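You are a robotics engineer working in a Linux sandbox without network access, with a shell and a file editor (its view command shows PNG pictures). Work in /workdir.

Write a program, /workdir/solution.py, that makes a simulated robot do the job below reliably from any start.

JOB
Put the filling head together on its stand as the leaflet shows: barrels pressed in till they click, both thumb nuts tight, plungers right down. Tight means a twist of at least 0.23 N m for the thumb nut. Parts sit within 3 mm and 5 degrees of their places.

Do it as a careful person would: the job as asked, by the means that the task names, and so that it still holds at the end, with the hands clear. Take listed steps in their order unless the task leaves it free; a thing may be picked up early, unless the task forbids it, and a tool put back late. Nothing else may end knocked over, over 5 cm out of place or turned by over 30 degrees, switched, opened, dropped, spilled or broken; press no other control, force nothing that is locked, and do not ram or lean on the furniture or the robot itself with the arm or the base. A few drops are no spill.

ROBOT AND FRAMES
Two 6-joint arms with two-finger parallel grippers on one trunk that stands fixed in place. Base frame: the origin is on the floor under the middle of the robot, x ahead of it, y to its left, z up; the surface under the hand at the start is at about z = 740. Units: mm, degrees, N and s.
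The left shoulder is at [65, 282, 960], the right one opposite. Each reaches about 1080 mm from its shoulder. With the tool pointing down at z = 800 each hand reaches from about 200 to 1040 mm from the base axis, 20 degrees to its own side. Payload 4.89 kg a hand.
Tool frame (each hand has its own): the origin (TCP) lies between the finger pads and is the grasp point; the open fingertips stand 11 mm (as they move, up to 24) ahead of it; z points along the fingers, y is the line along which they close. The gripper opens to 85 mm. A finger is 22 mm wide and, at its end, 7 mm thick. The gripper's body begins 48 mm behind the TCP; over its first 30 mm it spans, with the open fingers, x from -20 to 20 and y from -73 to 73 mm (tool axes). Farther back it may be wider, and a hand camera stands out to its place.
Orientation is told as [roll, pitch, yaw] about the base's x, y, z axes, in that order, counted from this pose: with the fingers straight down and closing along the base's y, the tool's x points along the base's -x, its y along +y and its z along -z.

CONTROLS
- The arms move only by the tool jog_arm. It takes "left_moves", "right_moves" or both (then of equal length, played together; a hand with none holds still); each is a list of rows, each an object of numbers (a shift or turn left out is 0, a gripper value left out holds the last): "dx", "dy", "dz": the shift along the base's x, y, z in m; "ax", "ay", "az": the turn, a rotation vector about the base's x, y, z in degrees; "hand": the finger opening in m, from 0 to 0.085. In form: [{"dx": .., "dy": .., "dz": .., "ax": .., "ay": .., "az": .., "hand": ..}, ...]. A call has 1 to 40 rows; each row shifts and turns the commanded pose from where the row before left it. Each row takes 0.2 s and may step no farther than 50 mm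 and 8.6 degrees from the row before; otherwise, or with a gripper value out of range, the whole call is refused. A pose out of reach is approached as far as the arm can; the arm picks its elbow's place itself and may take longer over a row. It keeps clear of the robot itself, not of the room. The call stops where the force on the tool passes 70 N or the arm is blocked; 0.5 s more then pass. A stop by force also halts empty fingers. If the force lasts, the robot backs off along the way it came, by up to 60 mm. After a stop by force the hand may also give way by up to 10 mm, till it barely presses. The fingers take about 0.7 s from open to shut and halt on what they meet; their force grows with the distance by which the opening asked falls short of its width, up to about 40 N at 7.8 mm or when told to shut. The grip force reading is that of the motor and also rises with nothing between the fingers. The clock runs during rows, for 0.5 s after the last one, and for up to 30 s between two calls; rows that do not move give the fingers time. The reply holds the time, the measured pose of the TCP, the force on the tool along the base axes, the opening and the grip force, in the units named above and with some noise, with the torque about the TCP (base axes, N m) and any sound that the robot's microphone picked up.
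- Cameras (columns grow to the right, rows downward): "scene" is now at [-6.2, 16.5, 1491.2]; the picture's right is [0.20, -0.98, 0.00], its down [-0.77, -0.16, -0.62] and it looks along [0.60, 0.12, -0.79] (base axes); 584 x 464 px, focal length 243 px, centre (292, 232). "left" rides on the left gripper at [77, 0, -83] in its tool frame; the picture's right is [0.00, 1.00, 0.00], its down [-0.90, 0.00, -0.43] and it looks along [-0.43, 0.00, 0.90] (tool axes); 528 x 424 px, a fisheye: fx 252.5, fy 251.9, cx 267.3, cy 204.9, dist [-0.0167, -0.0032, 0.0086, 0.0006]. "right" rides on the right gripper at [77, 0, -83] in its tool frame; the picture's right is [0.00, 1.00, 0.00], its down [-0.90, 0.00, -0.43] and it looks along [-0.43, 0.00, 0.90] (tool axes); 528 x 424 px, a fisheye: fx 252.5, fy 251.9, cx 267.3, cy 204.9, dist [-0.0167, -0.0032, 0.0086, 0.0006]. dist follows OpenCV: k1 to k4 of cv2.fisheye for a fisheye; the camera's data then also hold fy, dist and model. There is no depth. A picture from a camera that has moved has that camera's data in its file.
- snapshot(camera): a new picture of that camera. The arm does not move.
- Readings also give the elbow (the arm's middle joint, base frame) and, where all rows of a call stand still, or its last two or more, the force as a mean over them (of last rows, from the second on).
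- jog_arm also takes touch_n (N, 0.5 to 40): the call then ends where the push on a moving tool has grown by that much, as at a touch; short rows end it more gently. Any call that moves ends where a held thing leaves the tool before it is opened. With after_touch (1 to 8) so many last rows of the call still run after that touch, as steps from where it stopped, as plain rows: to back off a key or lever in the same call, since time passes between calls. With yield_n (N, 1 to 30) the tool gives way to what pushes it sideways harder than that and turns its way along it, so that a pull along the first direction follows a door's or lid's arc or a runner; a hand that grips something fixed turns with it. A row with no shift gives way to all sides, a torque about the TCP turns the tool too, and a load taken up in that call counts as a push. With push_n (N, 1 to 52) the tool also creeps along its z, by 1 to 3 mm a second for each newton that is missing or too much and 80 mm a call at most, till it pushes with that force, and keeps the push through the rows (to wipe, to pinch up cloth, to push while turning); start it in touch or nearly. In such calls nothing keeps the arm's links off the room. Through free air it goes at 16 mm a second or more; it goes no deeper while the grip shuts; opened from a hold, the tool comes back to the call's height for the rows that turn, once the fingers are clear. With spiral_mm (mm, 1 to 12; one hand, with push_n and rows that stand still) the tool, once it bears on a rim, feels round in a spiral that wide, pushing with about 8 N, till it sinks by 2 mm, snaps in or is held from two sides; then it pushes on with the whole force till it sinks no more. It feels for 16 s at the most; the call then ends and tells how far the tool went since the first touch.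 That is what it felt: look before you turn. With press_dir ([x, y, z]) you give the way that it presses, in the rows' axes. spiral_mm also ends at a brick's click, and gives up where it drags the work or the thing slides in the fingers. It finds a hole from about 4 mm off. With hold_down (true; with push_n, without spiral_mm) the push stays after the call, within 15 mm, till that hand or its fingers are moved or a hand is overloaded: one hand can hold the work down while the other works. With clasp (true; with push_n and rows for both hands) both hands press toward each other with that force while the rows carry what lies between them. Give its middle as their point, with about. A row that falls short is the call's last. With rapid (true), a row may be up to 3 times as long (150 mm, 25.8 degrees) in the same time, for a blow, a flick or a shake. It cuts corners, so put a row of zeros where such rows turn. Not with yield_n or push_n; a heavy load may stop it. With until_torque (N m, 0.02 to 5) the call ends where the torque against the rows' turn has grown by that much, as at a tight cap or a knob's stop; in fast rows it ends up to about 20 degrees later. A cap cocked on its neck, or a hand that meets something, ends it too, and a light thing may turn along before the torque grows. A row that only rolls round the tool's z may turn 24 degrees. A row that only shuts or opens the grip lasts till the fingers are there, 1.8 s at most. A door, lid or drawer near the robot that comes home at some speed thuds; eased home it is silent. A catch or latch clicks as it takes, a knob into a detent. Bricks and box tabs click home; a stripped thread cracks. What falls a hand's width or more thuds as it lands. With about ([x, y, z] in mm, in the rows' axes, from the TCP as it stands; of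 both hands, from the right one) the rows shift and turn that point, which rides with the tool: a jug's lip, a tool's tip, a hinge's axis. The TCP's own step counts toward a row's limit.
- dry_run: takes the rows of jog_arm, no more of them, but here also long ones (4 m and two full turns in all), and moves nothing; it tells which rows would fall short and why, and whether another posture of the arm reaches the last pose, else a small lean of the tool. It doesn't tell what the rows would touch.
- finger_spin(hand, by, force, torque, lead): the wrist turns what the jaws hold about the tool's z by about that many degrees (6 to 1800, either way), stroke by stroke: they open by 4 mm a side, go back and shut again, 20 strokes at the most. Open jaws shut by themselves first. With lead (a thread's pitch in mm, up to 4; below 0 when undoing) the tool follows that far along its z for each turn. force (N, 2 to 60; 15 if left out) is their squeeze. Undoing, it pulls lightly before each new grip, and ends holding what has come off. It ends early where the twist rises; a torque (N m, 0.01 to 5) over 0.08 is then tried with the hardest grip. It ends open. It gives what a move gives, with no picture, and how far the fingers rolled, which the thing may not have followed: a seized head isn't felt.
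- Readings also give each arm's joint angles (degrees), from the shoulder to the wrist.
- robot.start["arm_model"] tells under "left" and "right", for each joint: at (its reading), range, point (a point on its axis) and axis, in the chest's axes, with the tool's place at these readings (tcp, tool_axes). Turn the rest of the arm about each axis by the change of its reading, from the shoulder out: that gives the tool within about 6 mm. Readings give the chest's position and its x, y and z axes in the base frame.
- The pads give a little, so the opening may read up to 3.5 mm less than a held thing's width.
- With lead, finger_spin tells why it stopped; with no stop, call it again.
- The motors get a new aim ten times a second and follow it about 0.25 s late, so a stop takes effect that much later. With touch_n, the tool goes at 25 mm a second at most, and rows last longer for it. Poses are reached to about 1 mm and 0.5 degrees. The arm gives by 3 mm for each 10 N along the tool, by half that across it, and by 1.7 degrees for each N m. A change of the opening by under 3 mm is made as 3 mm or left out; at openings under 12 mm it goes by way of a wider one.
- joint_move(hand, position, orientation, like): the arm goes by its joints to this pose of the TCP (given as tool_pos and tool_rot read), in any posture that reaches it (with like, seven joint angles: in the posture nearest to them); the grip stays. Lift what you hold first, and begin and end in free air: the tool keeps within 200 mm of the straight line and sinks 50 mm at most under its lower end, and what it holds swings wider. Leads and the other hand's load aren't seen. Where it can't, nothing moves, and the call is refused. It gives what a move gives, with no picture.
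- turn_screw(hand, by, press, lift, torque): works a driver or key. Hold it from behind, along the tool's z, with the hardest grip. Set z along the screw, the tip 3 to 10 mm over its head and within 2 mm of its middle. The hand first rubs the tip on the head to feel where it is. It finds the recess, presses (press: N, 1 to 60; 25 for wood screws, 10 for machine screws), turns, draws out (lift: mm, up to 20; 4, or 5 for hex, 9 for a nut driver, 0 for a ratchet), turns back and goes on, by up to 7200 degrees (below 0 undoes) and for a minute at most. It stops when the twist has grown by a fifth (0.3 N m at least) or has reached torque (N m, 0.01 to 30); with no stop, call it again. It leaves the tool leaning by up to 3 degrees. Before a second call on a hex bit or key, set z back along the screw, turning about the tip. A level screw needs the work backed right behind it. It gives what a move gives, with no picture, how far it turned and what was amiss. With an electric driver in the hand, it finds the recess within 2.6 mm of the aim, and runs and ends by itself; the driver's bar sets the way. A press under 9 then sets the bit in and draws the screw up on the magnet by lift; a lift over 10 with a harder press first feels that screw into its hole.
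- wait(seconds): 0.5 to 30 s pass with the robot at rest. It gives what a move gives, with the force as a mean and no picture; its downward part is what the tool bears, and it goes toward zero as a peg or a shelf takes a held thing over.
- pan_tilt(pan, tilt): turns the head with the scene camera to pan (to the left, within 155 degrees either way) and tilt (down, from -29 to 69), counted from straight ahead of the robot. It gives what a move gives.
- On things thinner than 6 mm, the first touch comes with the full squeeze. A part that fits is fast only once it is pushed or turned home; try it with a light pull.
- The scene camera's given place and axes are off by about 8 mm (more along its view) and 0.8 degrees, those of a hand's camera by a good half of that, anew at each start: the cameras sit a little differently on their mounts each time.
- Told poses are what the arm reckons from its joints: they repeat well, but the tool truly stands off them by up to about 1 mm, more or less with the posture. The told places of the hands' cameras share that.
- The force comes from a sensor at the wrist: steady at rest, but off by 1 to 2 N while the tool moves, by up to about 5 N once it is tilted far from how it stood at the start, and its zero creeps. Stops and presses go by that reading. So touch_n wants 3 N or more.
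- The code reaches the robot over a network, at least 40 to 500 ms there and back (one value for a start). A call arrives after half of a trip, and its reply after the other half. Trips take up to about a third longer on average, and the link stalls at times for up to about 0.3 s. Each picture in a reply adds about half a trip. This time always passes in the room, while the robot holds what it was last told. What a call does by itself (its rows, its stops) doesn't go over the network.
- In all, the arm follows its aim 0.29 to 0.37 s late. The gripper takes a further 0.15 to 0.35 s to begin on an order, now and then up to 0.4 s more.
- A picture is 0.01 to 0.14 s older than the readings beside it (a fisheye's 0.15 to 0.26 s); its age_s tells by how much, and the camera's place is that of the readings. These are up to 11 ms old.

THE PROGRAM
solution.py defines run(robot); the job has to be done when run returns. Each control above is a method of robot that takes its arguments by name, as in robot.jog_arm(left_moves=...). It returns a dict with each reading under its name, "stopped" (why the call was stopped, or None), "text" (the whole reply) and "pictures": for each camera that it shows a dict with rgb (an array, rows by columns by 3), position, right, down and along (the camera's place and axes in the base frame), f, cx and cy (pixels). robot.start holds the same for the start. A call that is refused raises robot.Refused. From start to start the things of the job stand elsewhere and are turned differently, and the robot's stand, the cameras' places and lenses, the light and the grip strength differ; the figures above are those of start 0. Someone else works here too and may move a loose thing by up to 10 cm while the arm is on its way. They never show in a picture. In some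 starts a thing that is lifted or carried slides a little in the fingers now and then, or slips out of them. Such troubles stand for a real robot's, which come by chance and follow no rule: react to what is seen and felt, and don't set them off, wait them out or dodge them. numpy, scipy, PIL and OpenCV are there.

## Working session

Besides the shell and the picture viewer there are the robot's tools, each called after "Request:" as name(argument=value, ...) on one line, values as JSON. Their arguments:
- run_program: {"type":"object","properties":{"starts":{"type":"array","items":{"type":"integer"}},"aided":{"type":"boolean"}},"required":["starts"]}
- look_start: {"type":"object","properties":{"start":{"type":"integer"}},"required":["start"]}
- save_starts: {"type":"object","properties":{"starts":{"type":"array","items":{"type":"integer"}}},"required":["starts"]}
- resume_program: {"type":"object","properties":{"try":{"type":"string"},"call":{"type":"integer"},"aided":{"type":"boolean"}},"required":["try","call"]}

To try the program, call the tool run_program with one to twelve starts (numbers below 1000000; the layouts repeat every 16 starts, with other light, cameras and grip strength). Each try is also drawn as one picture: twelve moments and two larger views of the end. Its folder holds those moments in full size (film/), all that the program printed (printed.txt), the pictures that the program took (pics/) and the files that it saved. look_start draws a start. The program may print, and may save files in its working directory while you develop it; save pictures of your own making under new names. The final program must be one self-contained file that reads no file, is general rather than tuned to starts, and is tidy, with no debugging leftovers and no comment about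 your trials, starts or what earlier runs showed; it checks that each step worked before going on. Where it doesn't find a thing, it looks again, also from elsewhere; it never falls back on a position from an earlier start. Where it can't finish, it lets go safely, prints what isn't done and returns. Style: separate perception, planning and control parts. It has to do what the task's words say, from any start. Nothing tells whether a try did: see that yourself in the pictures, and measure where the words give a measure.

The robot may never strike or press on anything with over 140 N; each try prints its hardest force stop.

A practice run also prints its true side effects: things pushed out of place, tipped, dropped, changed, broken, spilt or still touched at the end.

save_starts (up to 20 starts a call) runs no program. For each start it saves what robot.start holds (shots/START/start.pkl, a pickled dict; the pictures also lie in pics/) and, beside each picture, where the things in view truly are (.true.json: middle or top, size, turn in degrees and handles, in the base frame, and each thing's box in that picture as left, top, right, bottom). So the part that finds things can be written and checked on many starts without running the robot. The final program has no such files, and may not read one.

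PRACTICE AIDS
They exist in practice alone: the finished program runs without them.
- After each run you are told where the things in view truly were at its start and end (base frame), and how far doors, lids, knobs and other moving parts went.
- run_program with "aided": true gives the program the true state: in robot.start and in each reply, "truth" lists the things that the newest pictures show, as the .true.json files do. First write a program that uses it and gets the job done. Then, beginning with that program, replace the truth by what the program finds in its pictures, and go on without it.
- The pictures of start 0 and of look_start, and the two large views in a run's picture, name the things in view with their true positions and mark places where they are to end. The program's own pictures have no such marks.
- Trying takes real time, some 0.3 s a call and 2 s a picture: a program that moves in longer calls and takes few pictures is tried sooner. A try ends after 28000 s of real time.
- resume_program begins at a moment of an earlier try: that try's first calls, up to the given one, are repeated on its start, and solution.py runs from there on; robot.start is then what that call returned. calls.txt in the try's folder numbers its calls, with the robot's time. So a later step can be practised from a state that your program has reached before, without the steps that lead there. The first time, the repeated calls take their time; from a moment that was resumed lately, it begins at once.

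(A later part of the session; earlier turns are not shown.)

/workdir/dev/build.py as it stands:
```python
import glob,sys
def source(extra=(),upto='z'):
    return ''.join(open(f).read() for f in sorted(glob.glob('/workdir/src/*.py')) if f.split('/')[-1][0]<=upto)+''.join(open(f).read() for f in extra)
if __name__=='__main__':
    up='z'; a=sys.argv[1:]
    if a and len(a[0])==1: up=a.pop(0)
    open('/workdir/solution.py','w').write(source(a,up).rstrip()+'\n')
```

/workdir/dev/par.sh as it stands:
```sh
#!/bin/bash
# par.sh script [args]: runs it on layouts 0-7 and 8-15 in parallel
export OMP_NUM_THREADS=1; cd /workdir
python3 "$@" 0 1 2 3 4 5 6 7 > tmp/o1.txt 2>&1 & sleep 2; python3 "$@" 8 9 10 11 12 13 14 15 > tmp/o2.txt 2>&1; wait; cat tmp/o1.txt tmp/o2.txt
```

```bash
cd /workdir && cat src/m_grips.py
```

```text
# ======================================================================================================
# Planning: grips, picks and placements
# ======================================================================================================

Grip = namedtuple("Grip", "tool width fits cost")
Pick = namedtuple("Pick", "hand part grip tool opening approach lift")
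Placement = namedtuple("Placement", "tool short retreat")
Drag = namedtuple("Drag", "hand part tool shift")

TIGHTEST = 0.4
RELEASE = 4.5
NOZZLE_GUIDED = 12


def slanted(width, slant, bite, low, flipped):
    """The tool in the frame of a part whose axis it grips across, pointing toward the part's x.

    slant: the angle between the fingers and the part's downward axis.
    bite: how far the pads' leading corner reaches past that axis; low: the height of their lower corner.
    """
    sine, cosine = np.sin(np.radians(slant)), np.cos(np.radians(slant))
    along = np.array([sine, 0, -cosine])
    tip = np.array([bite - PAD_HALF_WIDTH * abs(cosine), 0, low + PAD_HALF_WIDTH * sine])
    return Pose(tip - fingertip(width) * along, axes_from(along, -Y if flipped else Y))


def contact_length(solid, held):
    """Over what length of its axis the pads touch this solid of a part that has that pose in the tool."""
    x, _, z = held.to_world(solid.pose.p + np.outer(spread(solid.half[2], 0.5), Z)).T
    tip = fingertip(2 * solid.half[0])
    return 0.5 * np.sum((np.abs(x) < PAD_HALF_WIDTH) & (z < tip) & (z > tip - PAD_LENGTH))


def plate_grips(flipped):
    """Grips across the plate: square and deep, or with the fingertips just over its lowest edge, however it leans."""
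    for aside, roll in product((0, -30, 30, -70, 70, -100, 100), range(-90, 91, 6)):
        axes = turn(roll * Y)
        width, lowest = np.ptp(PLATE.skin @ axes[:, 0]), -PLATE.height(axes)
        leaning = [(lowest + 1.3, 2), (lowest + 3, 3)] if abs(roll) < 60 else [(-3, 2), (4, 2)]
        for low, cost in leaning if roll else [(-11.5, 0), (-7, 1.5), (-2.7, 2.5)]:
            tool = Pose(aside * Y, axes @ turn(90 * Z)) * slanted(width, 0, PAD_HALF_WIDTH, low, flipped)
            yield Grip(tool, width, roll == 0 and abs(aside) < 50, cost + abs(aside) / 20 + abs(roll) / 30)


def body_grips(kind, flipped):
    """Grips on the body of a round part: along its axis, and across it at a slant."""
    from_above, *from_aside = {NOZZLE: (12.5, 12.5, 16, 7), BARREL: (14, 4, -8, 16, -20, 26, -34),
                               NUT: (-4.5, -7.5, -10, -2), PLUNGER: (38, 38, 43)}[kind]
    yield Grip(slanted(kind.width, 0, PAD_HALF_WIDTH, from_above, flipped), kind.width, True, 0)
    for slant, shallow, low in product((35, 45, 55, 65, 78, 90, 110, 125, 140), (0, 3), from_aside):
        tool = slanted(kind.width, slant, kind.width / 2 - 1.3 - shallow, low, flipped)
        contact = contact_length(kind.body, tool.inverse())
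        cost = min(abs(slant - 50) / 15, 3) + 0.4 * shallow + 0.25 * max(0, 14 - contact) + abs(low - from_aside[0]) / 30
        if contact >= 7:
            yield Grip(tool, kind.width, slant <= 65 and kind is not NUT, cost)


def fetching_grips(kind, flipped):
    """Grips that only serve to get a round part out of a tight place: by its thin places, from below, by its ends."""
    thin = {NOZZLE: [(12, 90, -12.5), (12, 105, -12), (12, 120, -11)],
            PLUNGER: [(16, 90, -7), (16, 60, 0), (16, 120, -6), (16, 90, -67), (16, 60, -60), (16, 120, -63)]}
    for (width, slant, low), bite in product(thin.get(kind, []), (9, 6, 4)):
        yield Grip(slanted(width, slant, bite, low, flipped), width, False, 4.5 + (9 - bite) / 2)
    for low, aside in product({NOZZLE: (25, 18), NUT: (7, 2)}.get(kind, []), (0, 6)):
        yield Grip(slanted(kind.width, 180, PAD_HALF_WIDTH + aside, low, flipped), kind.width, False, 5 + aside / 4)
    low, high, *bites = {NOZZLE: (11, 27, -7.3), BARREL: (-40, 40, 9.3, 7, 4.5), NUT: (-8.5, 8.5, 9, 2), PLUNGER: (0, 0)}[kind]
    for bite, aside in product(bites, (0, -4, 4, -8, 8)):
        tool = Pose([bite - fingertip(high - low), aside, (low + high) / 2], axes_from(X, -Z if flipped else Z))
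        yield Grip(tool, high - low, False, 5 + abs(aside) / 8 - abs(bite) / 8)


@lru_cache(maxsize=None)
def grips(kind):
    """All grips for a kind of part; fits tells whether it can be fitted to the head when held so."""
    return [grip for flipped in (False, True)
            for grip in ([*body_grips(kind, flipped), *fetching_grips(kind, flipped)] if kind.round else plate_grips(flipped))
            if not near(PALM_SOLIDS + MOUNTED_SOLIDS, grip.tool.to_local(kind.skin), 6)]


def aspects(kind, pose):
    """The frames that the part could as well be given, by its symmetry, with x about as far down as it goes."""
    ends = [pose, pose.nudged([0, 0, 0, 180, 0, 0])] if kind.reversible else [pose]
    if not kind.round:
        return [(end, 0.0) for end in ends]
    if abs(pose.axis[2]) > 0.8:
        return [(Pose(end.p, axes_from(end.axis, heading(yaw))), 0.0) for end in ends for yaw in range(0, 360, 15)]
    level = [Pose(end.p, axes_from(end.axis, cross(Z, end.axis))) for end in ends]
    return [(end.nudged([0, 0, 0, 0, 0, spin]), abs(spin) / 8) for end in level for spin in (0, -10, 10, -22, 22)]


def cheapest(searches):
    """The cost and the result of the best of many searches, or None.

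    Each search yields its cost so far with None as it works, and at last its whole cost with its result.
    """
    queue = [(0.0, index, None, search) for index, search in enumerate(searches)]
    while queue:
        cost, index, result, search = heapq.heappop(queue)
        if result is not None:
            return cost, result
        step = next(search, None)
        if step is not None:
            heapq.heappush(queue, (step[0], index, step[1], search))
    return None


def crowding(gap):
    """The cost of a tight place; none from 6 mm on."""
    return 12 / (min(gap, 6) + 1) - 12 / 7


def strain(arm, tool):
    """The cost of a pose that brings a joint close to its limit, or the wrist close to the robot's body."""
    joints, limbs = arm.posture(tool)
    margin = np.abs(arm.limits - joints[:, None]).min()
    return max(0, 16 - margin) / 4 + max(0, 260 - min(end[0] for _, end, _ in limbs[1:])) / 10


def way_out(space, tool, opening, enough):
    """The gap and the shift of the best short move of the empty hand away from a part."""
    best = -np.inf, None
    for way in (-tool.axis, Z, Z - tool.axis):
        if best[0] < enough - 0.2:
            best = max(best, (space.gap_along(tool, 45 * unit(way), opening, enough), 45 * unit(way)), key=lambda b: b[0])
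    return best


def slips_through(space, part, shifts):
    """Whether the part can be at each of these shifts from where it lies."""
    cloud = part_cloud(part.kind)
    least = space.body_gap(cloud, part.pose, 0.5) - 0.8
    return all(space.body_gap(cloud, part.pose.shifted(shift), 1) > least for shift in shifts)


def plan_lift(space, part, tool, width):
    """The shifts that take a gripped part out of where it lies, or None."""
    if abs(part.pose.axis[2]) > 0.9:
        return [45 * Z]
    for aside in [0 * Z] + [reach * heading(yaw) + 2 * Z for reach in (8, 16, 28) for yaw in range(0, 360, 45)]:
        stops = [share * aside for share in (0.5, 1)] + [aside + rise * Z for rise in range(4, 41, 6)]
        if slips_through(space, part, stops) and all(space.gap(tool.shifted(stop), width, None, 1) > 0 for stop in stops):
            return [aside, 40 * Z] if norm(aside) else [40 * Z]
    return None


def search_drag(space, hand, part, shift, yaw, lean):
    """A search (see cheapest) for how to set the shut fingertips on top of a part and to draw it along."""
    cost = abs(lean) / 10
    yield cost, None
    skin = part.pose.to_world(part.kind.skin)
    top = skin[skin[:, 2] > skin[:, 2].max() - 1]
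    top = top[norm(top - top.mean(axis=0)).argmin()] - 4 * unit(shift)
    axes = hand_axes(yaw, lean)
    tool = Pose(top - axes @ [np.sign(lean) * PAD_HALF_WIDTH, 0, fingertip(0)], axes)
    gap = 6
    for start, way in ((tool.shifted(-2 * Z), shift), (tool.shifted(-3 * Z), 40 * Z), (tool.shifted(shift), 40 * Z)):
        gap = space.gap_along(start, way, 0, gap)
        if gap < TIGHTEST:
            return
    yield cost + crowding(gap) + strain(space.arm, tool), Drag(hand, part, tool, shift)


def search_pick(space, hand, part, grip, tool, cost):
    """A search (see cheapest) for how to come to this grip and leave with the part."""
    cost += grip.cost + max(0, angle(tool.axis, -Z) - 35) / 12
    yield cost, None
    shut = space.gap(tool, grip.width, None, 6)
    if shut < TIGHTEST:
        return
    cost += strain(space.arm, tool)
    yield cost + crowding(shut), None
    best = TIGHTEST, None, None
    for opening in sorted({min(grip.width + extra, WIDEST) for extra in (16, 10, 6)}, reverse=True):
        gap = space.gap(tool, opening, None, min(shut, (opening - grip.width) / 2))
        if gap > best[0]:
            gap, approach = way_out(space, tool, opening, gap)
            best = max(best, (gap, opening, approach), key=lambda option: option[0])
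    if best[1]:
        yield cost + crowding(best[0]), None
        lift = plan_lift(space, part, tool, grip.width)
        if lift:
            yield cost + crowding(best[0]) + len(lift) - 1, Pick(hand, part, grip, tool, *best[1:], lift)


def search_placement(space, tool, width, short, rise, cost):
    """A search (see cheapest) for how to come down from so high and let go, so far short of this pose."""
    yield cost, None
    end, opening = tool.shifted(short * Z), min(width + RELEASE, WIDEST)
    gap = space.gap(end, opening, None, 6)
    if gap >= TIGHTEST:
        cost += strain(space.arm, end)
        yield cost + crowding(gap), None
        gap, retreat = way_out(space, end, opening, space.gap_along(end, rise * Z, width, gap))
        if gap >= TIGHTEST:
            yield cost + crowding(gap), Placement(end, short, retreat)


def twist(arm, tool):
    """The cost of a tool that doesn't face the way that comes easiest to the arm."""
    facing = tool.axis if angle(tool.axis, -Z) > 15 else -tool.R[:, 0]
    return abs(wrap(bearing(facing) - bearing(tool.p - arm.base) / 2)) / 90


def best_placement(space, kind, held, seat, near_to=None):
    """The cost and the best way to put a part, held so, into the seat; None if there is none."""
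    def search(yaw, short):
        tool = seat.nudged([0, 0, 0, 0, 0, yaw]) * held.inverse()
        cost = norm(rotvec(tool.R @ near_to.R.T)) / 10 if near_to else twist(space.arm, tool)
        return search_placement(space, tool, kind.width, short, kind.entry + 12, cost + short / 5)

    return cheapest(search(yaw, short) for yaw in range(0, 360, 15 if kind.round else 180)
                    for short in ((2, 5, 8, NOZZLE_GUIDED) if kind is NOZZLE else (0,)))


def laying_axes(kind, tilt, held):
    """The axes that a part, held so, can be given on the table at this tilt, with the hand above it."""
    ends = [np.eye(3), turn(180 * X)][:1 + kind.reversible]
    options = [turn(tilt * Y) @ end @ turn(spin * Z) for end in ends for spin in (0, 180)[:1 + (kind.round and tilt > 0)]]
    return [turn(yaw * Z) @ axes for axes in options if (axes @ held.R.T)[2, 2] < -0.35 for yaw in range(0, 360, 30)]


@lru_cache(maxsize=None)
def laying_cost(kind, grip):
    """The cost of a grip for laying the part out: the later the first laying that it allows, the higher."""
    points = hand_cloud(round(min(grip.width + RELEASE, WIDEST))).points.reshape(-1, 3)
    for rank, tilt in enumerate(kind.layings):
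        for axes in laying_axes(kind, tilt, grip.tool.inverse())[::12]:
            if (Pose(kind.height(axes) * Z, axes) * grip.tool).to_world(points)[:, 2].min() > 0:
                return 10 * min(rank, 1)
    return 30


class Planner:
    """Chooses the hand, the part and the grip for the next move, given the scene and where the hands are."""

    def __init__(self, scene, hands):
        self.scene, self.hands = scene, hands
        self.failed = []

    def other(self, hand):
        return self.hands[hand is self.hands[0]]

    def space(self, hand, without=(), clearance=0.8, parked=False, shunned=()):
        """The hand's space; the other arm is taken where it is, or where it will be once it has made way."""
        other = self.other(hand)
        solids = arm_hull(other.arm, other.park if parked else other.pose) + self.scene.obstacles(without)
        return Space(hand.arm, solids + list(shunned), self.scene.table + clearance)

    def crowded(self, hand, poses):
        """Whether the other arm is in the way of any of these poses."""
        other = self.other(hand)
        space = Space(hand.arm, arm_hull(other.arm, other.pose), 0)
        return any(space.gap(pose, hand.opening, hand.load, 25, slack=0) < 25 for pose in poses)

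    def _pick_searches(self, hand, part, only_fitting):
        space = self.space(hand, [part], parked=True)
        across = -hand.sign * self.scene.station.to_local(part.pose.p)[1]
        cost = 0.3 * hand.parked + norm(part.pose.p - hand.arm.base) / 400 + max(0, across) / 200
        frames = aspects(part.kind, part.pose)
        for grip in grips(part.kind):
            for frame, spin in frames if grip.fits or not only_fitting else []:
                tool = frame * grip.tool
                if tool.axis[2] < -0.42:
                    tried = sum(norm(tool.p - old.p) < 6 and abs(tool.axis @ old.axis) > 0.99 for old in self.failed)
                    extra = spin + 3 * tried + (0 if only_fitting else laying_cost(part.kind, grip))
                    yield space, search_pick(space, hand, part, grip, tool, cost + extra)

    def fitting(self, parts, seat, placements):
        """The cost and the best pick from which one of the parts can go straight to the seat, or None.

        The placements that are worked out on the way are kept, by hand and grip, in the given dict.
        """
        def search(space, picking):
            for cost, pick in picking:
                yield cost, None
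                if pick:
                    key = pick.hand, pick.grip
                    if key not in placements:
                        placements[key] = best_placement(space, pick.part.kind, pick.grip.tool.inverse(), seat)
                    if placements[key]:
                        yield cost + placements[key][0], pick

        return cheapest(search(*entry) for hand in self.hands for part in parts
                        for entry in self._pick_searches(hand, part, True))

    def any_pick(self, parts):
        """The cost and the best pick of one of the parts, whatever the grip, or None."""
        return cheapest(picking for hand in self.hands for part in parts
                        for _, picking in self._pick_searches(hand, part, False))

    def next_pick(self, parts, seat):
        """The pick to make, and whether its part goes to the seat or is only laid out on the open table."""
        direct = self.fitting(parts, seat, {})
        indirect = None if direct and direct[0] < 8 else self.any_pick(parts)
        if direct and (not indirect or direct[0] < indirect[0] + 4):
            return direct[1], True
        if not indirect:
            skin = np.vstack([part.pose.to_world(part.kind.skin) for part in parts])
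            indirect = self.any_pick([other for other in self.scene.parts
                                      if other.seat is None and other not in parts and near(other.solids, skin, 45)])
        return indirect and (indirect[1], False)

    def drag(self, parts):
        """The cost and the best way to drag one of the parts toward where it can be gripped, or None."""
        def search(part, shift):
            cost, spaces = norm(shift) / 5, [self.space(hand, [part], parked=True) for hand in self.hands]
            yield cost, None
            if slips_through(spaces[0], part, np.outer(np.linspace(0.1, 1, 10), shift)):
                best = cheapest(search_drag(space, hand, part, min(1, 30 / norm(shift)) * shift, yaw, lean)
                                for space, hand in zip(spaces, self.hands)
                                for yaw in range(0, 360, 15) for lean in (0, -15, 15, -30, 30, -45, -60))
                with part.supposed_at(part.pose.shifted(shift)):
                    after = best and self.any_pick([part])
                if after:
                    yield cost + best[0] + after[0] / 2, best[1]

        return cheapest(search(part, reach * heading(yaw))
                        for part in parts for reach in (15, 30, 60) for yaw in range(0, 360, 30))

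    def open_places(self, part):
        """The costs and places on the table where there is room for the part."""
        scene, solids = self.scene, self.scene.obstacles([part])
        spots = grid(np.arange(-310, 100, 35), np.arange(-400, 401, 50), [0])
        spots = spots[np.all((spots[:, :2] > scene.bounds[0] + 110) & (spots[:, :2] < scene.bounds[1] - 110), axis=1)]
        places = scene.station.to_world(spots)
        rooms = np.min([solid.distance(places + 10 * Z) for solid in solids], axis=0) - part.kind.skin.max()
        costs = (norm(places - part.pose.p) / 200 + np.maximum(0, 70 - rooms) / 15
                 + np.maximum(0, spots[:, 0] + 200) / 60 + np.maximum(0, 400 - places[:, 0]) / 40)
        return [(cost, place) for cost, place, room in zip(costs, places, rooms) if room > 25]

    def laying_out(self, hand, seat):
        """How to lay the held part on the open table: if it can be, so that it can go from there to the seat."""
        part, kind, placements, trials = hand.part, hand.part.kind, {}, iter(range(12))
        space, places = self.space(hand, [part], clearance=-3, parked=True), self.open_places(part)

        def search(cost, place, axes, short, onward):
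            pose = Pose(place + kind.height(axes) * Z, axes)
            tool = pose * hand.held.inverse()
            cost += twist(hand.arm, tool) / 2 + 3 * abs(pose.axis[0] + 0.3)
            for cost, placement in search_placement(space, tool, hand.width, short, 40, cost):
                yield cost, None
                if placement and not onward:
                    yield cost, placement
                elif placement and next(trials, None) is not None:
                    with part.supposed_at(pose):
                        after = self.fitting([part], seat, placements)
                    if after:
                        yield cost + max(0, after[0] - 5), placement

        ways = [(kind.layings[0], 0, True)] * bool(seat) + [(tilt, short, False) for short in (0, 10) for tilt in kind.layings]
        for tilt, short, onward in ways:
            best = cheapest(search(cost, place, axes, short, onward) for axes in laying_axes(kind, tilt, hand.held)
                            for cost, place in places)
            if best:
                return best[1]
        return None

    def viewpoint(self, hand, marks, seen_from, without=(), shunned=()):
        """The cost and the way (no legs, to stay) to a pose from which the hand's camera sees much of the marks.

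        The view is to differ from those from the given points, and the hand must have a way out again.
        None if there is no such pose.
        """
        space, point = self.space(hand, clearance=20, shunned=shunned), marks.mean(axis=0)
        other = self.other(hand)
        hiders = near(self.scene.solids(without), marks, 150) + other.solids

        def search(tool, cost):
            eye = tool.to_world(hand.camera.mount.p)
            apart = min([90 - abs(90 - angle(eye - point, earlier - point)) for earlier in seen_from] + [60])
            glare, crossing = max(0, 32 - angle(eye - point, Z)), max(0, 60 - hand.sign * (eye - other.pose.p)[1])
            cost += norm(eye - point) / 100 + (60 - apart) / 10 + glare / 8 + crossing / 60
            cost += norm(tool.p - hand.pose.p) / 400 + norm(rotvec(tool.R @ hand.pose.R.T)) / 150
            yield cost, None
            if space.gap(tool, hand.opening) >= ROOMY:
                seen = unhidden(marks, eye, hiders + placed(finger_solids(round(hand.opening)), tool))
                seen &= unit((tool * hand.camera.mount).to_local(marks))[:, 2] > 0.65
                cost += 8 * (1 - seen.mean()) + strain(hand.arm, tool)
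                yield cost, None
                legs = [] if tool is here else space.route(hand.pose, tool, hand.opening, patience=6)
                if legs is not None and seen.any() and space.route(tool, hand.park, hand.opening, patience=6):
                    yield cost, legs

        here = hand.pose
        return cheapest([search(here, 0)] + [search(tool, 1) for tool in viewpoints(hand.camera, point)
                                             if tool.p[2] > self.scene.table + 70])
```

```bash
cd /workdir && cat src/o_job.py
```

```text
# ======================================================================================================
# The job
# ======================================================================================================

# Poses (x, y, z, yaw, lean) from which the left hand looks; the right mirrors them.
# The lookouts are told from the table's level under the robot, the others in the station's frame.
LOOKOUTS = [(480, 120, 440, 0, -10), (520, 330, 450, -20, -5)]
SURVEY = [(-150, 230, 300, 0, -15), (90, 260, 320, -60, -10), (50, 70, 310, 10, -8), (-30, 10, 215, -80, -10),
          (-30, -40, 215, 80, -10), (-150, 40, 170, 0, 25), (-50, 215, 180, 0, -10)]
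OUTSKIRTS = [(-260, 60, 260, 0, -20), (-230, 400, 280, 30, -15), (60, 430, 300, 0, -10), (200, 330, 330, -70, 0)]

HOVER, CHAMFERS, CENTRING_FORCE = 16.0, 17.0, 12.0
TAPS = np.array([[2, 0, 0], [1, 2, 0], [-1, 2, 0], [-2, 0, 0], [-1, -2, 0], [1, -2, 0]])
CLICK_FORCES, SEATING_FORCES = (22.0, 35.0), {PLATE: 8.0, PLUNGER: 14.0}
NUT_PITCH, NUT_THREAD, NUT_TORQUE = 1.25, 5.0, 0.4


def centred(kind, held, grip):
    """A part's pose in the tool, once the closing jaws have centred and squared it."""
    planned = grip.tool.inverse()
    sense = np.sign(held.axis @ planned.axis)
    pitch = angle_about(planned.axis, sense * held.axis, Y) if abs(planned.axis[1]) < 0.5 else 0
    axes = turn(pitch * Y) @ planned.R
    anchor = np.clip(grip.tool.to_world(15 * Z)[2], -kind.reach, kind.reach) * Z
    seen = held.to_world(sense * anchor)
    return Pose([seen[0], planned.to_world(anchor)[1], seen[2]] - axes @ anchor, axes)


class Job:
    def __init__(self, robot):
        readings = dict(robot.start)
        self.hands = left, right = [Hand(robot, side, readings) for side in ("left", "right")]
        self.first_views = [left.view(right, robot.start["pictures"]["left"]),
                            right.view(left, robot.start["pictures"]["right"])]
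        self.scene = self.planner = None

    # Getting about

    def way(self, hand, goal, parked=False):
        space = self.planner.space(hand, [hand.part], clearance=6, parked=parked)
        return space.route(hand.pose, goal, hand.opening, hand.load)

    def park(self, hand):
        """Takes the hand out of the other's way; False if it is hemmed in."""
        legs = None if hand.parked else self.way(hand, hand.park)
        if legs:
            hand.follow(legs)
        return hand.parked

    def travel(self, hand, goal, opening=None, onward=()):
        """Takes the hand by a clear way to the goal and gives it this opening.

        The other arm makes way if it has to, also for the poses that are to follow.
        """
        legs, other = self.way(hand, goal, parked=True), self.planner.other(hand)
        if not legs and opening is not None:
            hand.let_go(opening)
            legs = self.way(hand, goal, parked=True)
        if legs and self.planner.crowded(hand, [pose for leg in legs for pose in leg[::-2]] + list(onward)):
            if not self.park(other):
                legs = self.way(hand, goal)
        if not legs:
            raise Mishap(f"the {hand.side} arm has no clear way")
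        hand.follow(legs, opening)

    def withdraw(self, hand):
        """Backs the hand out of a tight place, by touch."""
        for _ in range(3):
            space = self.planner.space(hand, [hand.part], clearance=-10)
            if space.gap(hand.pose, hand.opening, hand.load, slack=0) > 6 and hand.pose.p[2] > self.scene.table + 55:
                break
            home = unit(hand.park.p - hand.pose.p)
            ways = [Z] if hand.part else [Z, -hand.pose.axis, unit(Z - hand.pose.axis), home]
            ways = [way for way in ways if hand.arm.posture(hand.pose.shifted(40 * way), slack=0.5)] or [home]
            way = max(ways, key=lambda way: sum(max(-9, space.gap(hand.pose.shifted(step * way), hand.opening, slack=0))
                                                for step in (8, 16, 28, 40)))
            hand.shift(40 * way, touch=15)

    # Looking

    def look(self, hand):
        return hand.view(self.planner.other(hand))

    def tour(self, frame, stops):
        """Views from those of the given poses that are free, taken by each hand in turn."""
        views = []
        for hand in sorted(self.hands, key=lambda hand: hand.parked):
            self.park(self.planner.other(hand))
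            for x, y, z, yaw, lean in stops:
                legs = self.way(hand, frame * Pose([x, hand.sign * y, z], hand_axes(hand.sign * yaw, lean)))
                if legs:
                    hand.follow(legs)
                    views.append(self.look(hand))
        return views

    def look_round(self, hands, marks, views, count, without=(), shunned=()):
        """The given views and so many more of the marks, each from a new side, by the hand that does it best."""
        views = list(views)
        for _ in range(count):
            plans = [(self.planner.viewpoint(hand, marks, [view.pose.p for view in views], without, shunned), hand)
                     for hand in hands]
            (_, legs), hand = min(filter(lambda plan: plan[0], plans), key=lambda plan: plan[0][0], default=((0, []), None))
            if legs:
                hand.follow(legs)
            views += [self.look(hand)] if hand else []
        return views

    def look_at_stand(self, hand, part, pose, count, shunned=()):
        """Views of a part at the stand: this hand's own from where it is, and so many of the other's."""
        marks = pose.to_world(part.kind.skin[::len(part.kind.skin) // 40])
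        views = self.look_round([self.planner.other(hand)], marks, [self.look(hand)], count, [part], shunned)
        return [align_to_stand(view, self.scene, [part]) for view in views]

    def survey(self):
        """Finds the station, calibrates the cameras on it and enters all that stands on the table."""
        views = self.first_views
        for _ in range(3):
            station, score = find_station_roughly(views)
            self.scene = Scene(station)
            self.planner = Planner(self.scene, self.hands)
            if score > 0.5:
                self.scene.surroundings = [block(260, 0, 180, 700, 0, LEAFLET_HEIGHT).moved(station)]
                views = self.tour(station, SURVEY)
                station, quality = calibrate(views, station)
                if quality > 0.5:
                    break
            views = views + self.tour(Pose(TABLE_HEIGHT * Z), LOOKOUTS)
        else:
            raise Mishap("the stand wasn't found")
        self.scene = self.planner.scene = Scene(station)
        find_surroundings(self.scene, views + self.first_views)
        self.take_stock(views + self.first_views)

    def missing(self, kind):
        return len(kind.seats) - sum(part.kind is kind for part in self.scene.parts)

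    def enter(self, kind, views, around=None):
        """Enters those parts of the kind that the scene lacks and the views show."""
        if views and self.missing(kind):
            self.scene.parts += find_parts(kind, self.scene, views, self.missing(kind), around)

    def take_stock(self, views):
        """Enters all loose things anew."""
        self.scene.parts = [part for part in self.scene.parts if part.seat is not None]
        for kind in (PLATE, PLUNGER, NOZZLE, BARREL, NUT):
            self.enter(kind, views)
        find_clutter(self.scene, views)

    def find_again(self, part):
        """Looks for a part round where it was last, and then all over the table."""
        self.scene.parts.remove(part)
        kind, place = part.kind, part.pose.to_world(part.kind.blob)
        marks = np.r_[place[:2], self.scene.table + 12] + grid((-40, 0, 40), (-40, 0, 40), [0])
        if self.seat_of(part) is not None:
            marks = np.vstack([marks, part.pose.to_world(kind.painted[0].skin(15))])
        views = self.look_round(self.hands, marks, [], 3)
        missing = self.missing(kind)
        self.enter(kind, views, place)
        if self.missing(kind) == missing:
            self.enter(kind, views + self.tour(self.scene.station, SURVEY))

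    # Picking up and laying down

    def grasp(self, pick):
        """Looks at the part once more and grips it; False if it isn't where the pick was planned."""
        hand, part, kind = pick.hand, pick.part, pick.part.kind
        self.planner.failed.append(pick.tool)
        self.travel(hand, pick.tool.shifted(pick.approach), pick.opening, [pick.tool, pick.tool.shifted(45 * Z)])
        fit = fit_again(part, self.look(hand), self.scene)
        if not fit.plausible:
            print(f"The {kind.name} isn't where it was; looking for it.")
            self.find_again(part)
            return False
        tool = fit.pose * part.pose.inverse() * pick.tool
        if kind.round and abs(part.pose.axis[2]) > 0.9:
            tool = pick.tool.shifted(fit.pose.to_world(kind.blob) - part.pose.to_world(kind.blob))
        part.pose = fit.pose
        if self.planner.space(hand, [part], clearance=0).gap(tool, pick.opening, None, 1, slack=0) < -0.3:
            return False
        if hand.feel((tool.shifted(0.8 * pick.approach), 4), (tool.shifted(8 * unit(pick.approach)), 5), (tool, 1.6)) < 2:
            hand.shut()
            if abs(hand.opening - pick.grip.width + 0.3) < 1.3 or hand.opening > 5 and not pick.grip.fits:
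                hand.hold(part, centred(kind, hand.pose.inverse() * part.pose, pick.grip))
                return True
            hand.let_go(pick.opening)
        print(f"The fingers didn't get a good hold of the {kind.name}; looking again.")
        hand.feel((tool.shifted(pick.approach), 5), touch=15)
        self.find_again(part)
        return False

    def lift(self, pick):
        hand = pick.hand
        if hand.feel(*[(hand.pose.shifted(shift), 5) for shift in np.cumsum(pick.lift, axis=0)], touch=10) > 5:
            raise Mishap(f"the {pick.part.kind.name} is caught")

    def release(self, hand, retreat):
        hand.let_go(hand.opening + RELEASE)
        hand.shift(retreat, touch=10)

    def lay_down(self, hand, seat=None):
        """Lays the held part on the open table."""
        placement = self.planner.laying_out(hand, seat)
        if not placement:
            raise Mishap(f"there is no room to lay the {hand.part.kind.name} down")
        tool = placement.tool
        self.travel(hand, tool.shifted(35 * Z), onward=[tool, tool.shifted(placement.retreat)])
        hand.feel((tool.shifted(12 * Z), 4), (tool.shifted(-4 * Z), 1.2), touch=4)
        self.release(hand, placement.retreat)

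    def lay_out(self, hand, seat=None):
        part = hand.part
        self.lay_down(hand, seat)
        self.find_again(part)

    def drag(self, plan):
        """Draws a part out of a tight place under the shut fingertips."""
        hand, tool = plan.hand, plan.tool
        self.travel(hand, tool.shifted(35 * Z), 0, [tool, tool.shifted(plan.shift)])
        if 1 < hand.feel((tool.shifted(8 * Z), 4), (tool.shifted(-5 * Z), 1.2), touch=4) < 10:
            hand.feel((hand.pose.shifted(-2 * Z), 1), (hand.pose.shifted(plan.shift - 2 * Z), 2.5), touch=18)
        hand.shift(40 * Z, touch=15)
        self.find_again(plan.part)

    # Fitting

    def line_up(self, hand, seat):
        """Brings the held part upright just over its seat, as both cameras show it to sit in the fingers.

        Returns the placement, or None where the part can't be fitted from this grip.
        """
        part, kind, looked = hand.part, hand.part.kind, False
        for _ in range(4):
            space = self.planner.space(hand, [part], parked=True)
            best = best_placement(space, kind, hand.held, seat, hand.pose if looked else None)
            if not best:
                break
            tool, short, retreat = best[1]
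            hover, onward = tool.shifted((kind.entry + HOVER - short) * Z), [tool, tool.shifted(retreat)]
            askew = norm(rotvec(hover.R @ hand.pose.R.T))
            if looked and norm(hover.p - hand.pose.p) < 10 and askew < 3:
                if askew > 0.6:
                    hand.feel((hover, 3))
                return best[1]
            self.travel(hand, hover, onward=onward)
            shunned = [solid.grown(30) for pose in [hover] + onward for solid in arm_hull(hand.arm, pose)]
            fit = fit_held(part, hand.pose, self.look_at_stand(hand, part, part.pose, 1, shunned), self.scene)
            if not fit.sound:
                break
            hand.held, part.pose, looked = hand.pose.inverse() * fit.pose, fit.pose, True
        return None

    def lower(self, hand, seat, short, aside=0 * Z):
        """Lowers the held part by touch, first its tip and then its middle on the seat's axis (or so far aside).

        Close to the seat it pushes more firmly, for the chamfers to centre it. True if it gets to so far short of it.
        """
        part, kind, start = hand.part, hand.part.kind, hand.pose
        middle, clicks = part.pose.p, hand.clicks
        tip = middle - kind.reach * np.sign(part.pose.axis[2]) * part.pose.axis

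        def over(point, height):
            return start.shifted(np.r_[(seat.p + aside - point)[:2], seat.p[2] + max(height, short) - middle[2]])

        def there():
            return part.pose.p[2] - seat.p[2] < short + 2.5 or hand.clicks > clicks

        if not there():
            top = min(kind.entry + 6, middle[2] - seat.p[2] + 5)
            hand.feel((over(tip, top), 4), (over(tip, top - 12), 1.5), (over(middle, short), 2.2))
        if not there() and part.pose.p[2] - seat.p[2] < CHAMFERS:
            hand.shift((seat.p[2] + short - 1 - part.pose.p[2]) * Z, 1.2, CENTRING_FORCE)
        return there() or kind is NOZZLE and part.pose.p[2] - seat.p[2] < NOZZLE_GUIDED

    def insert(self, hand, seat):
        """Gets the held part into its seat as far as it goes without force; returns the placement, or None."""
        kind = hand.part.kind
        for taps in ([], TAPS):
            placement = self.line_up(hand, seat)
            if not placement:
                break
            short = NUT_THREAD if kind is NUT else placement.short
            if self.lower(hand, seat, short) or any(self.lower(hand, seat, short, aside) for aside in taps):
                return placement
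            print(f"The {kind.name} met a rim; lifting it again.")
            hand.shift((seat.p[2] + kind.entry + HOVER - hand.part.pose.p[2]) * Z, 4, touch=15)
        return None

    def make_fast(self, hand, clicks):
        """Does what the lowered part still needs; returns in words how it is fast now, or None."""
        kind = hand.part.kind
        if kind is NUT:
            tight = any(hand.screw(1800, NUT_PITCH, NUT_TORQUE) for _ in range(4))
            return f"tightened to {NUT_TORQUE} N m" if tight else None
        if kind is BARREL:
            for force in CLICK_FORCES:
                firm = hand.clicks > clicks or hand.press(force)
            return "pressed in till it clicked" if hand.clicks > clicks else f"pressed with {force:.0f} N" if firm else None
        if kind is NOZZLE:
            return "set into the shelf"
        return "pressed down to its stop" if hand.press(SEATING_FORCES[kind]) else None

    def seat_of(self, part):
        """The open seat in which a part already stands, if not yet home; or None."""
        for index in self.scene.open_seats(part.kind):
            x, y, z = self.scene.seat(part.kind, index).to_local(part.pose.p)
            if np.hypot(x, y) < 3 and -4 < z < part.kind.entry - 2 and abs(part.pose.axis[2]) > 0.98:
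                return index
        return None

    def fit(self, pick, index):
        """Fits the part that has just been gripped to that seat, and makes sure that it sits there."""
        hand, part, clicks = pick.hand, pick.part, pick.hand.clicks
        seat = self.scene.seat(part.kind, index)
        if self.seat_of(part) == index and self.lower(hand, seat, NUT_THREAD if part.kind is NUT else 2):
            retreat = pick.approach
        else:
            self.lift(pick)
            placement = self.insert(hand, seat)
            if not placement:
                return self.lay_out(hand, seat)
            retreat = placement.retreat
        fast = self.make_fast(hand, clicks)
        self.release(hand, retreat)
        return self.check(hand, part, index, fast)

    def check(self, hand, part, index, fast):
        """Looks whether the part sits in its seat, and enters it there if it does and is fast."""
        kind, seat = part.kind, self.scene.seat(part.kind, index)
        for count in (1, 3):
            views = self.look_at_stand(hand, part, seat, count)
            fit = fit_upright(Evidence(kind, views, self.scene, [part]), seat, kind.entry)
            if fit.sound and norm(fit.pose.p - seat.p) < 2 and fast:
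                print(f"{kind.name.capitalize()} {index + 1} is {fast}.")
                part.pose, part.seat = seat, index
                return
        print(f"The {kind.name} isn't home yet.")
        if fit.sound:
            part.pose = fit.pose
        else:
            self.find_again(part)

    # The course of the job

    def advance(self, kind):
        """One move toward filling the next seat of this kind."""
        parts = self.scene.loose(kind)
        begun = [part for part in parts if self.seat_of(part) is not None][:1]
        index = self.seat_of(begun[0]) if begun else self.scene.open_seats(kind)[0]
        seat = self.scene.seat(kind, index)
        plan = self.planner.next_pick(begun or parts, seat)
        if not plan:
            print(f"No {kind.name} can be gripped as it lies.")
            way = self.planner.drag(parts)
            if way:
                self.drag(way[1])
            else:
                self.find_again(parts[0])
        elif self.grasp(plan[0]):
            pick, direct = plan
            if direct:
                self.fit(pick, index)
            else:
                self.lift(pick)
                self.lay_out(pick.hand, seat if pick.part.kind is kind else None)

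    def recover(self, mishap):
        """Frees the hands after a mishap, and finds what they lost."""
        for hand in sorted(self.hands, key=lambda hand: hand.part is None):
            part = hand.part
            if part and isinstance(mishap, Dropped):
                hand.let_go(hand.width + RELEASE)
            self.withdraw(hand)
            if hand.part:
                self.lay_down(hand)
            if part:
                self.find_again(part)

    def fill(self, kind):
        """Fills the next seat of this kind, taking stock of the table whenever it gets nowhere; False if it fails."""
        wanted, mishap, stocktakings = len(self.scene.open_seats(kind)), None, 0
        self.planner.failed = []
        for attempt in range(1, 15):
            try:
                if mishap:
                    self.recover(mishap)
                mishap = None
                while (not self.scene.loose(kind) or self.missing(kind) and not stocktakings
                       or attempt > 5 * (stocktakings + 1)):
                    if stocktakings == 2:
                        print(f"No {kind.name} is to be found.")
                        return False
                    stocktakings += 1
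                    self.take_stock(self.tour(self.scene.station, SURVEY + OUTSKIRTS))
                self.advance(kind)
            except Mishap as new:
                print(f"Mishap: {new}.")
                mishap = new
            if len(self.scene.open_seats(kind)) < wanted:
                return True
        return False

    def assemble(self):
        self.survey()
        for kind in KINDS:
            while self.scene.open_seats(kind):
                if not self.fill(kind):
                    return

    def set_down_here(self, hand):
        hand.shift((self.scene.table - hand.pose.p[2]) * Z, 3, touch=4)
        self.release(hand, 45 * Z)

    def finish(self):
        """Lets go, clears the hands and prints what isn't done."""
        for hand in sorted(self.hands, key=lambda hand: hand.part is None) if self.planner else []:
            for step in (self.withdraw, self.lay_down, self.set_down_here, self.park):
                try:
                    if hand.part or step in (self.withdraw, self.park):
                        step(hand)
                except Mishap as mishap:
                    print(f"Mishap: {mishap}.")
                    hand.part = None if isinstance(mishap, Dropped) else hand.part
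        fitted = [(part.kind, part.seat) for part in self.scene.parts] if self.scene else []
        undone = [f"{kind.name} {index + 1}" for kind in KINDS for index in range(len(kind.seats))
                  if (kind, index) not in fitted]
        print("Not done: " + ", ".join(undone) + "." if undone else "The filling head is put together.")


def run(robot):
    job = Job(robot)
    try:
        job.assemble()
    except Mishap as mishap:
        print(f"Mishap: {mishap}.")
    finally:
        job.finish()
```

```bash
cd /workdir && (time timeout 570 dev/par.sh dev/mock.py plain) 2>&1 | tail -30; cat dev/rec.py; cat dev/drop.py
```

```text
0: ok t925 calls234 snaps78 lay1 single0/12 slowest2 real32   
1: ok t996 calls251 snaps82 lay2 single0/12 slowest2 real36   
2: ok t997 calls251 snaps82 lay2 single0/12 slowest3 real38   
3: ok t1023 calls260 snaps86 lay3 single0/12 slowest1 real34   
4: ok t991 calls249 snaps82 lay2 single0/12 slowest2 real36   
5: ok t997 calls256 snaps86 lay3 single0/12 slowest2 real37   
6: ok t907 calls228 snaps78 lay1 single0/12 slowest2 real30   
7: ok t902 calls225 snaps77 lay1 single1/12 slowest2 real31   
8: ok t915 calls232 snaps78 lay1 single0/12 slowest2 real28   
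9: ok t946 calls233 snaps78 lay1 single0/12 slowest2 real38   
10: ok t872 calls220 snaps74 lay0 single0/12 slowest1 real23   
11: ok t924 calls232 snaps78 lay1 single0/12 slowest1 real24   
12: ok t1020 calls258 snaps85 lay3 single1/12 slowest2 real42   
13: ok t974 calls243 snaps80 lay2 single1/12 slowest3 real38   
14: ok t914 calls228 snaps76 lay1 single1/12 slowest2 real35   
15: ok t989 calls251 snaps82 lay2 single0/12 slowest2 real34   

real	4m33.721s
user	8m51.721s
sys	0m0.372s


# ---- development recorder (not part of the final program)
import pickle, time, traceback
LOG=open('log.txt','w'); CALLS=[]; TRUTH=[[]]; CUR=[None]; T0=time.time(); LIMIT=dict(clock=2200,real=5000,trouble=25); TROUBLE=[0]
def log(*a): _print(*a,file=LOG,flush=True)
_print=print
class Abort(BaseException): pass
def fmt(v,n=1): return '['+' '.join(f'{x:.{n}f}' for x in v)+']'
class Rec:
    def __init__(s,r): s._r=r; s.start=r.start; s.Refused=r.Refused; s.n=0; s.clock=0
    def __getattr__(s,name):
        def f(**kw):
            if s.clock>LIMIT['clock'] or time.time()-T0>LIMIT['real'] or TROUBLE[0]>LIMIT['trouble']: raise Abort('watchdog')
            s.n+=1; t=time.time(); rep=getattr(s._r,name)(**kw); small=dict(rep); t=time.time()-t
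            if rep.get('pictures'): small['pictures']={k:{**p,'rgb':cv2.imencode('.png',np.asarray(p['rgb']))[1].tobytes()} for k,p in rep['pictures'].items()}
            CALLS.append((name,kw,small))
            if name=='snapshot': TRUTH[0]=rep.get('truth') or TRUTH[0]; log(f'  #{s.n} r{t:.0f} snap',kw['camera']); return rep
            s.clock=rep['clock']; h=kw.get('hand') or ('left' if 'left_moves' in kw else 'right'); rows=kw.get(h+'_moves',[])
            opt=' '.join(f'{k}={v}' for k,v in kw.items() if not k.endswith('_moves'))
            extra=[l for l in rep['text'].split('\n') if not l.startswith(('left','right','chest','head','clock','stopped'))]
            stop=(rep['stopped'] or '').replace('the force on the tool changed by as much as was asked','TOUCH').split('; the commanded')[0]
            log(f"  #{s.n} r{t:.0f} t{rep['clock']:.0f} {h[0]} {name[:3]} {len(rows)} {opt} {fmt(rep[h+'_tool_pos'])} F{fmt(rep[h+'_ft_force'],0)} w{rep[h+'_width']}",stop[:200],extra or '')
            return rep
        return f
NAMES={'nozzle':'filling nozzle','barrel':'dosing barrel','guide plate':'guide plate','thumb nut':'thumb nut','plunger':'dosing plunger'}
def vs_truth(kind,pose):
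    T=[t for t in TRUTH[0] if t['name']==NAMES[kind.name]]; a=angle(pose.axis,Z)
    if not T: return f'tilt {a:.1f}'
    t=min(T,key=lambda t:norm(pose.p-t['centre']))
    return f"err{fmt(pose.p-t['centre'])} tilt {a:.1f}/{t['tilt']}"
def note(name,part,result):
    J=CUR[0]; sc=J.scene
    CALLS.append(('note',name,dict(parts=[(p.kind.name,p.pose.p,p.pose.R,p.seat) for p in sc.parts],which=[i for i,p in enumerate(sc.parts) if p is part],station=(sc.station.p,sc.station.R),bounds=sc.bounds,
        cams={h.side:(h.camera.mount.p,h.camera.mount.R,h.camera.arm_error) for h in J.hands},surround=[(s.pose.p,s.pose.R,s.half) for s in sc.surroundings],
        clutter=[(s.pose.p,s.pose.R,s.half) for s in sc.clutter],result=(result.pose.p,result.pose.R) if isinstance(result,Fit) else None)))
DEPTH=[0]
def spy(name,show):
    old=globals()[name]
    def new(*a,**k):
        t=time.process_time(); DEPTH[0]+=1
        try: r=old(*a,**k)
        finally: DEPTH[0]-=1
        if not DEPTH[0]: log(name,show(r,*a),f'({time.process_time()-t:.1f}s)'); note(name,a[0],r)
        return r
    globals()[name]=new
def showfit(r,kind,before): return f"{kind.name} m{r.match:.2f} s{r.share:.2f} moved{fmt(r.pose.p-before.p)} {angle(r.pose.axis,before.axis):.1f}deg {vs_truth(kind,r.pose)}"
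spy('fit_again',lambda r,p,*a:showfit(r,p.kind,p.pose))
spy('fit_held',lambda r,p,t,v,*a:f'{len(v)}v '+showfit(r,p.kind,p.pose))
spy('fit_upright',lambda r,e,pose,rise:f'{len(e.layers)}v '+showfit(r,e.kind,pose))
spy('find_parts',lambda r,k,sc,v,*a:f'{len(v)}v {k.name} '+'; '.join(fmt(sc.station.to_local(p.pose.p),0)+f'{angle(p.pose.axis,Z):.0f}' for p in r))
spy('calibrate',lambda r,*a:f'{fmt(r[0].p)} yaw {bearing(r[0].R[:,0]):.2f} q{r[1]:.2f} '+' '.join(fmt(h.camera.arm_error) for h in CUR[0].hands))
def spym(cls,name,show):
    old=getattr(cls,name)
    def new(s,*a,**k):
        t=time.process_time(); r=old(s,*a,**k); log(name,show(r,*a),f'({time.process_time()-t:.1f}s)'); return r
    setattr(cls,name,new)
spym(Planner,'next_pick',lambda r,*a:r and f"=== {r[0].part.kind.name} {r[0].hand.side} direct={r[1]} at{fmt(CUR[0].scene.station.to_local(r[0].part.pose.p),0)} slant{angle(r[0].grip.tool.axis,-Z):.0f} w{r[0].grip.width:.0f} c{r[0].grip.cost:.1f} open{r[0].opening:.0f} lean{angle(r[0].tool.axis,-Z):.0f} camz{r[0].grip.tool.R[2,0]:.1f} lift{len(r[0].lift)}")
spym(Planner,'laying_out',lambda r,*a:r and fmt(CUR[0].scene.station.to_local(r.tool.p),0))
spym(Job,'line_up',lambda r,*a:r and f'short{r.short} az{bearing(r.tool.axis):.0f}')
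spym(Job,'lower',lambda r,hand,seat,*a:f'{r} part-seat {fmt(hand.part.pose.p-seat.p)}')
def print(*a,**k):
    _print(*a,**k); text=' '.join(map(str,a)); log('!!!',text)
    TROUBLE[0]+=not (' is ' in text and text.split(' is ')[0][-1].isdigit())
_run=run; _init=Job.__init__
def __init(s,r): CUR[0]=s; _init(s,r)
Job.__init__=__init
def run(robot):
    try: _run(Rec(robot))
    except BaseException: print(traceback.format_exc()[-1200:])
    finally:
        log('real',round(time.time()-T0),'cpu',round(time.process_time()))
        pickle.dump(dict(start=robot.start,calls=CALLS),open('calls.pkl','wb'))


# ---- development: drops on purpose, to practise the recovery
LIMIT.update(clock=2700,real=5600,trouble=50); DROPS={}; DICE=[None]
_jog=Hand.jog
def jog(s,rows,**opt):
    if DICE[0] is None: DICE[0]=np.random.default_rng(int(abs(s.robot.start['left_tool_pos'][0]*977+s.robot.start['pictures']['left']['position'][0]*1e3+time.time())))
    if s.part and not opt and len(rows)>7:
        key=s.part.kind,len(CUR[0].scene.open_seats(s.part.kind)); n=DROPS.get(key,0)
        if DICE[0].random()<({NOZZLE:.45,BARREL:.45,PLATE:1,NUT:.7,PLUNGER:.6}[key[0]] if n==0 else .5 if n==1 and key[0] is PLATE else 0):
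            DROPS[key]=n+1; k=int(DICE[0].integers(0,min(len(rows),34)-3)); rows=[dict(r) for r in rows[:k+4]]; rows[k]['hand']=min(.085,(s.width+7)/1000)
            log('DROP',s.part.kind.name,k); rows+=[{'hand':0.0},{}]
    return _jog(s,rows,**opt)
Hand.jog=jog
_fa=Job.find_again
def find_again(s,part):
    _fa(s,part)
    log('TRUTH',[(fmt(s.scene.station.to_local(np.array(t['centre'])),0),t['tilt']) for t in TRUTH[0] if t['name']==NAMES[part.kind.name]])
Job.find_again=find_again
```

```bash
cd /workdir && python3 dev/build.py dev/rec.py && python3 -c "import ast;ast.parse(open('solution.py').read())"
```

```text
(no output)
```

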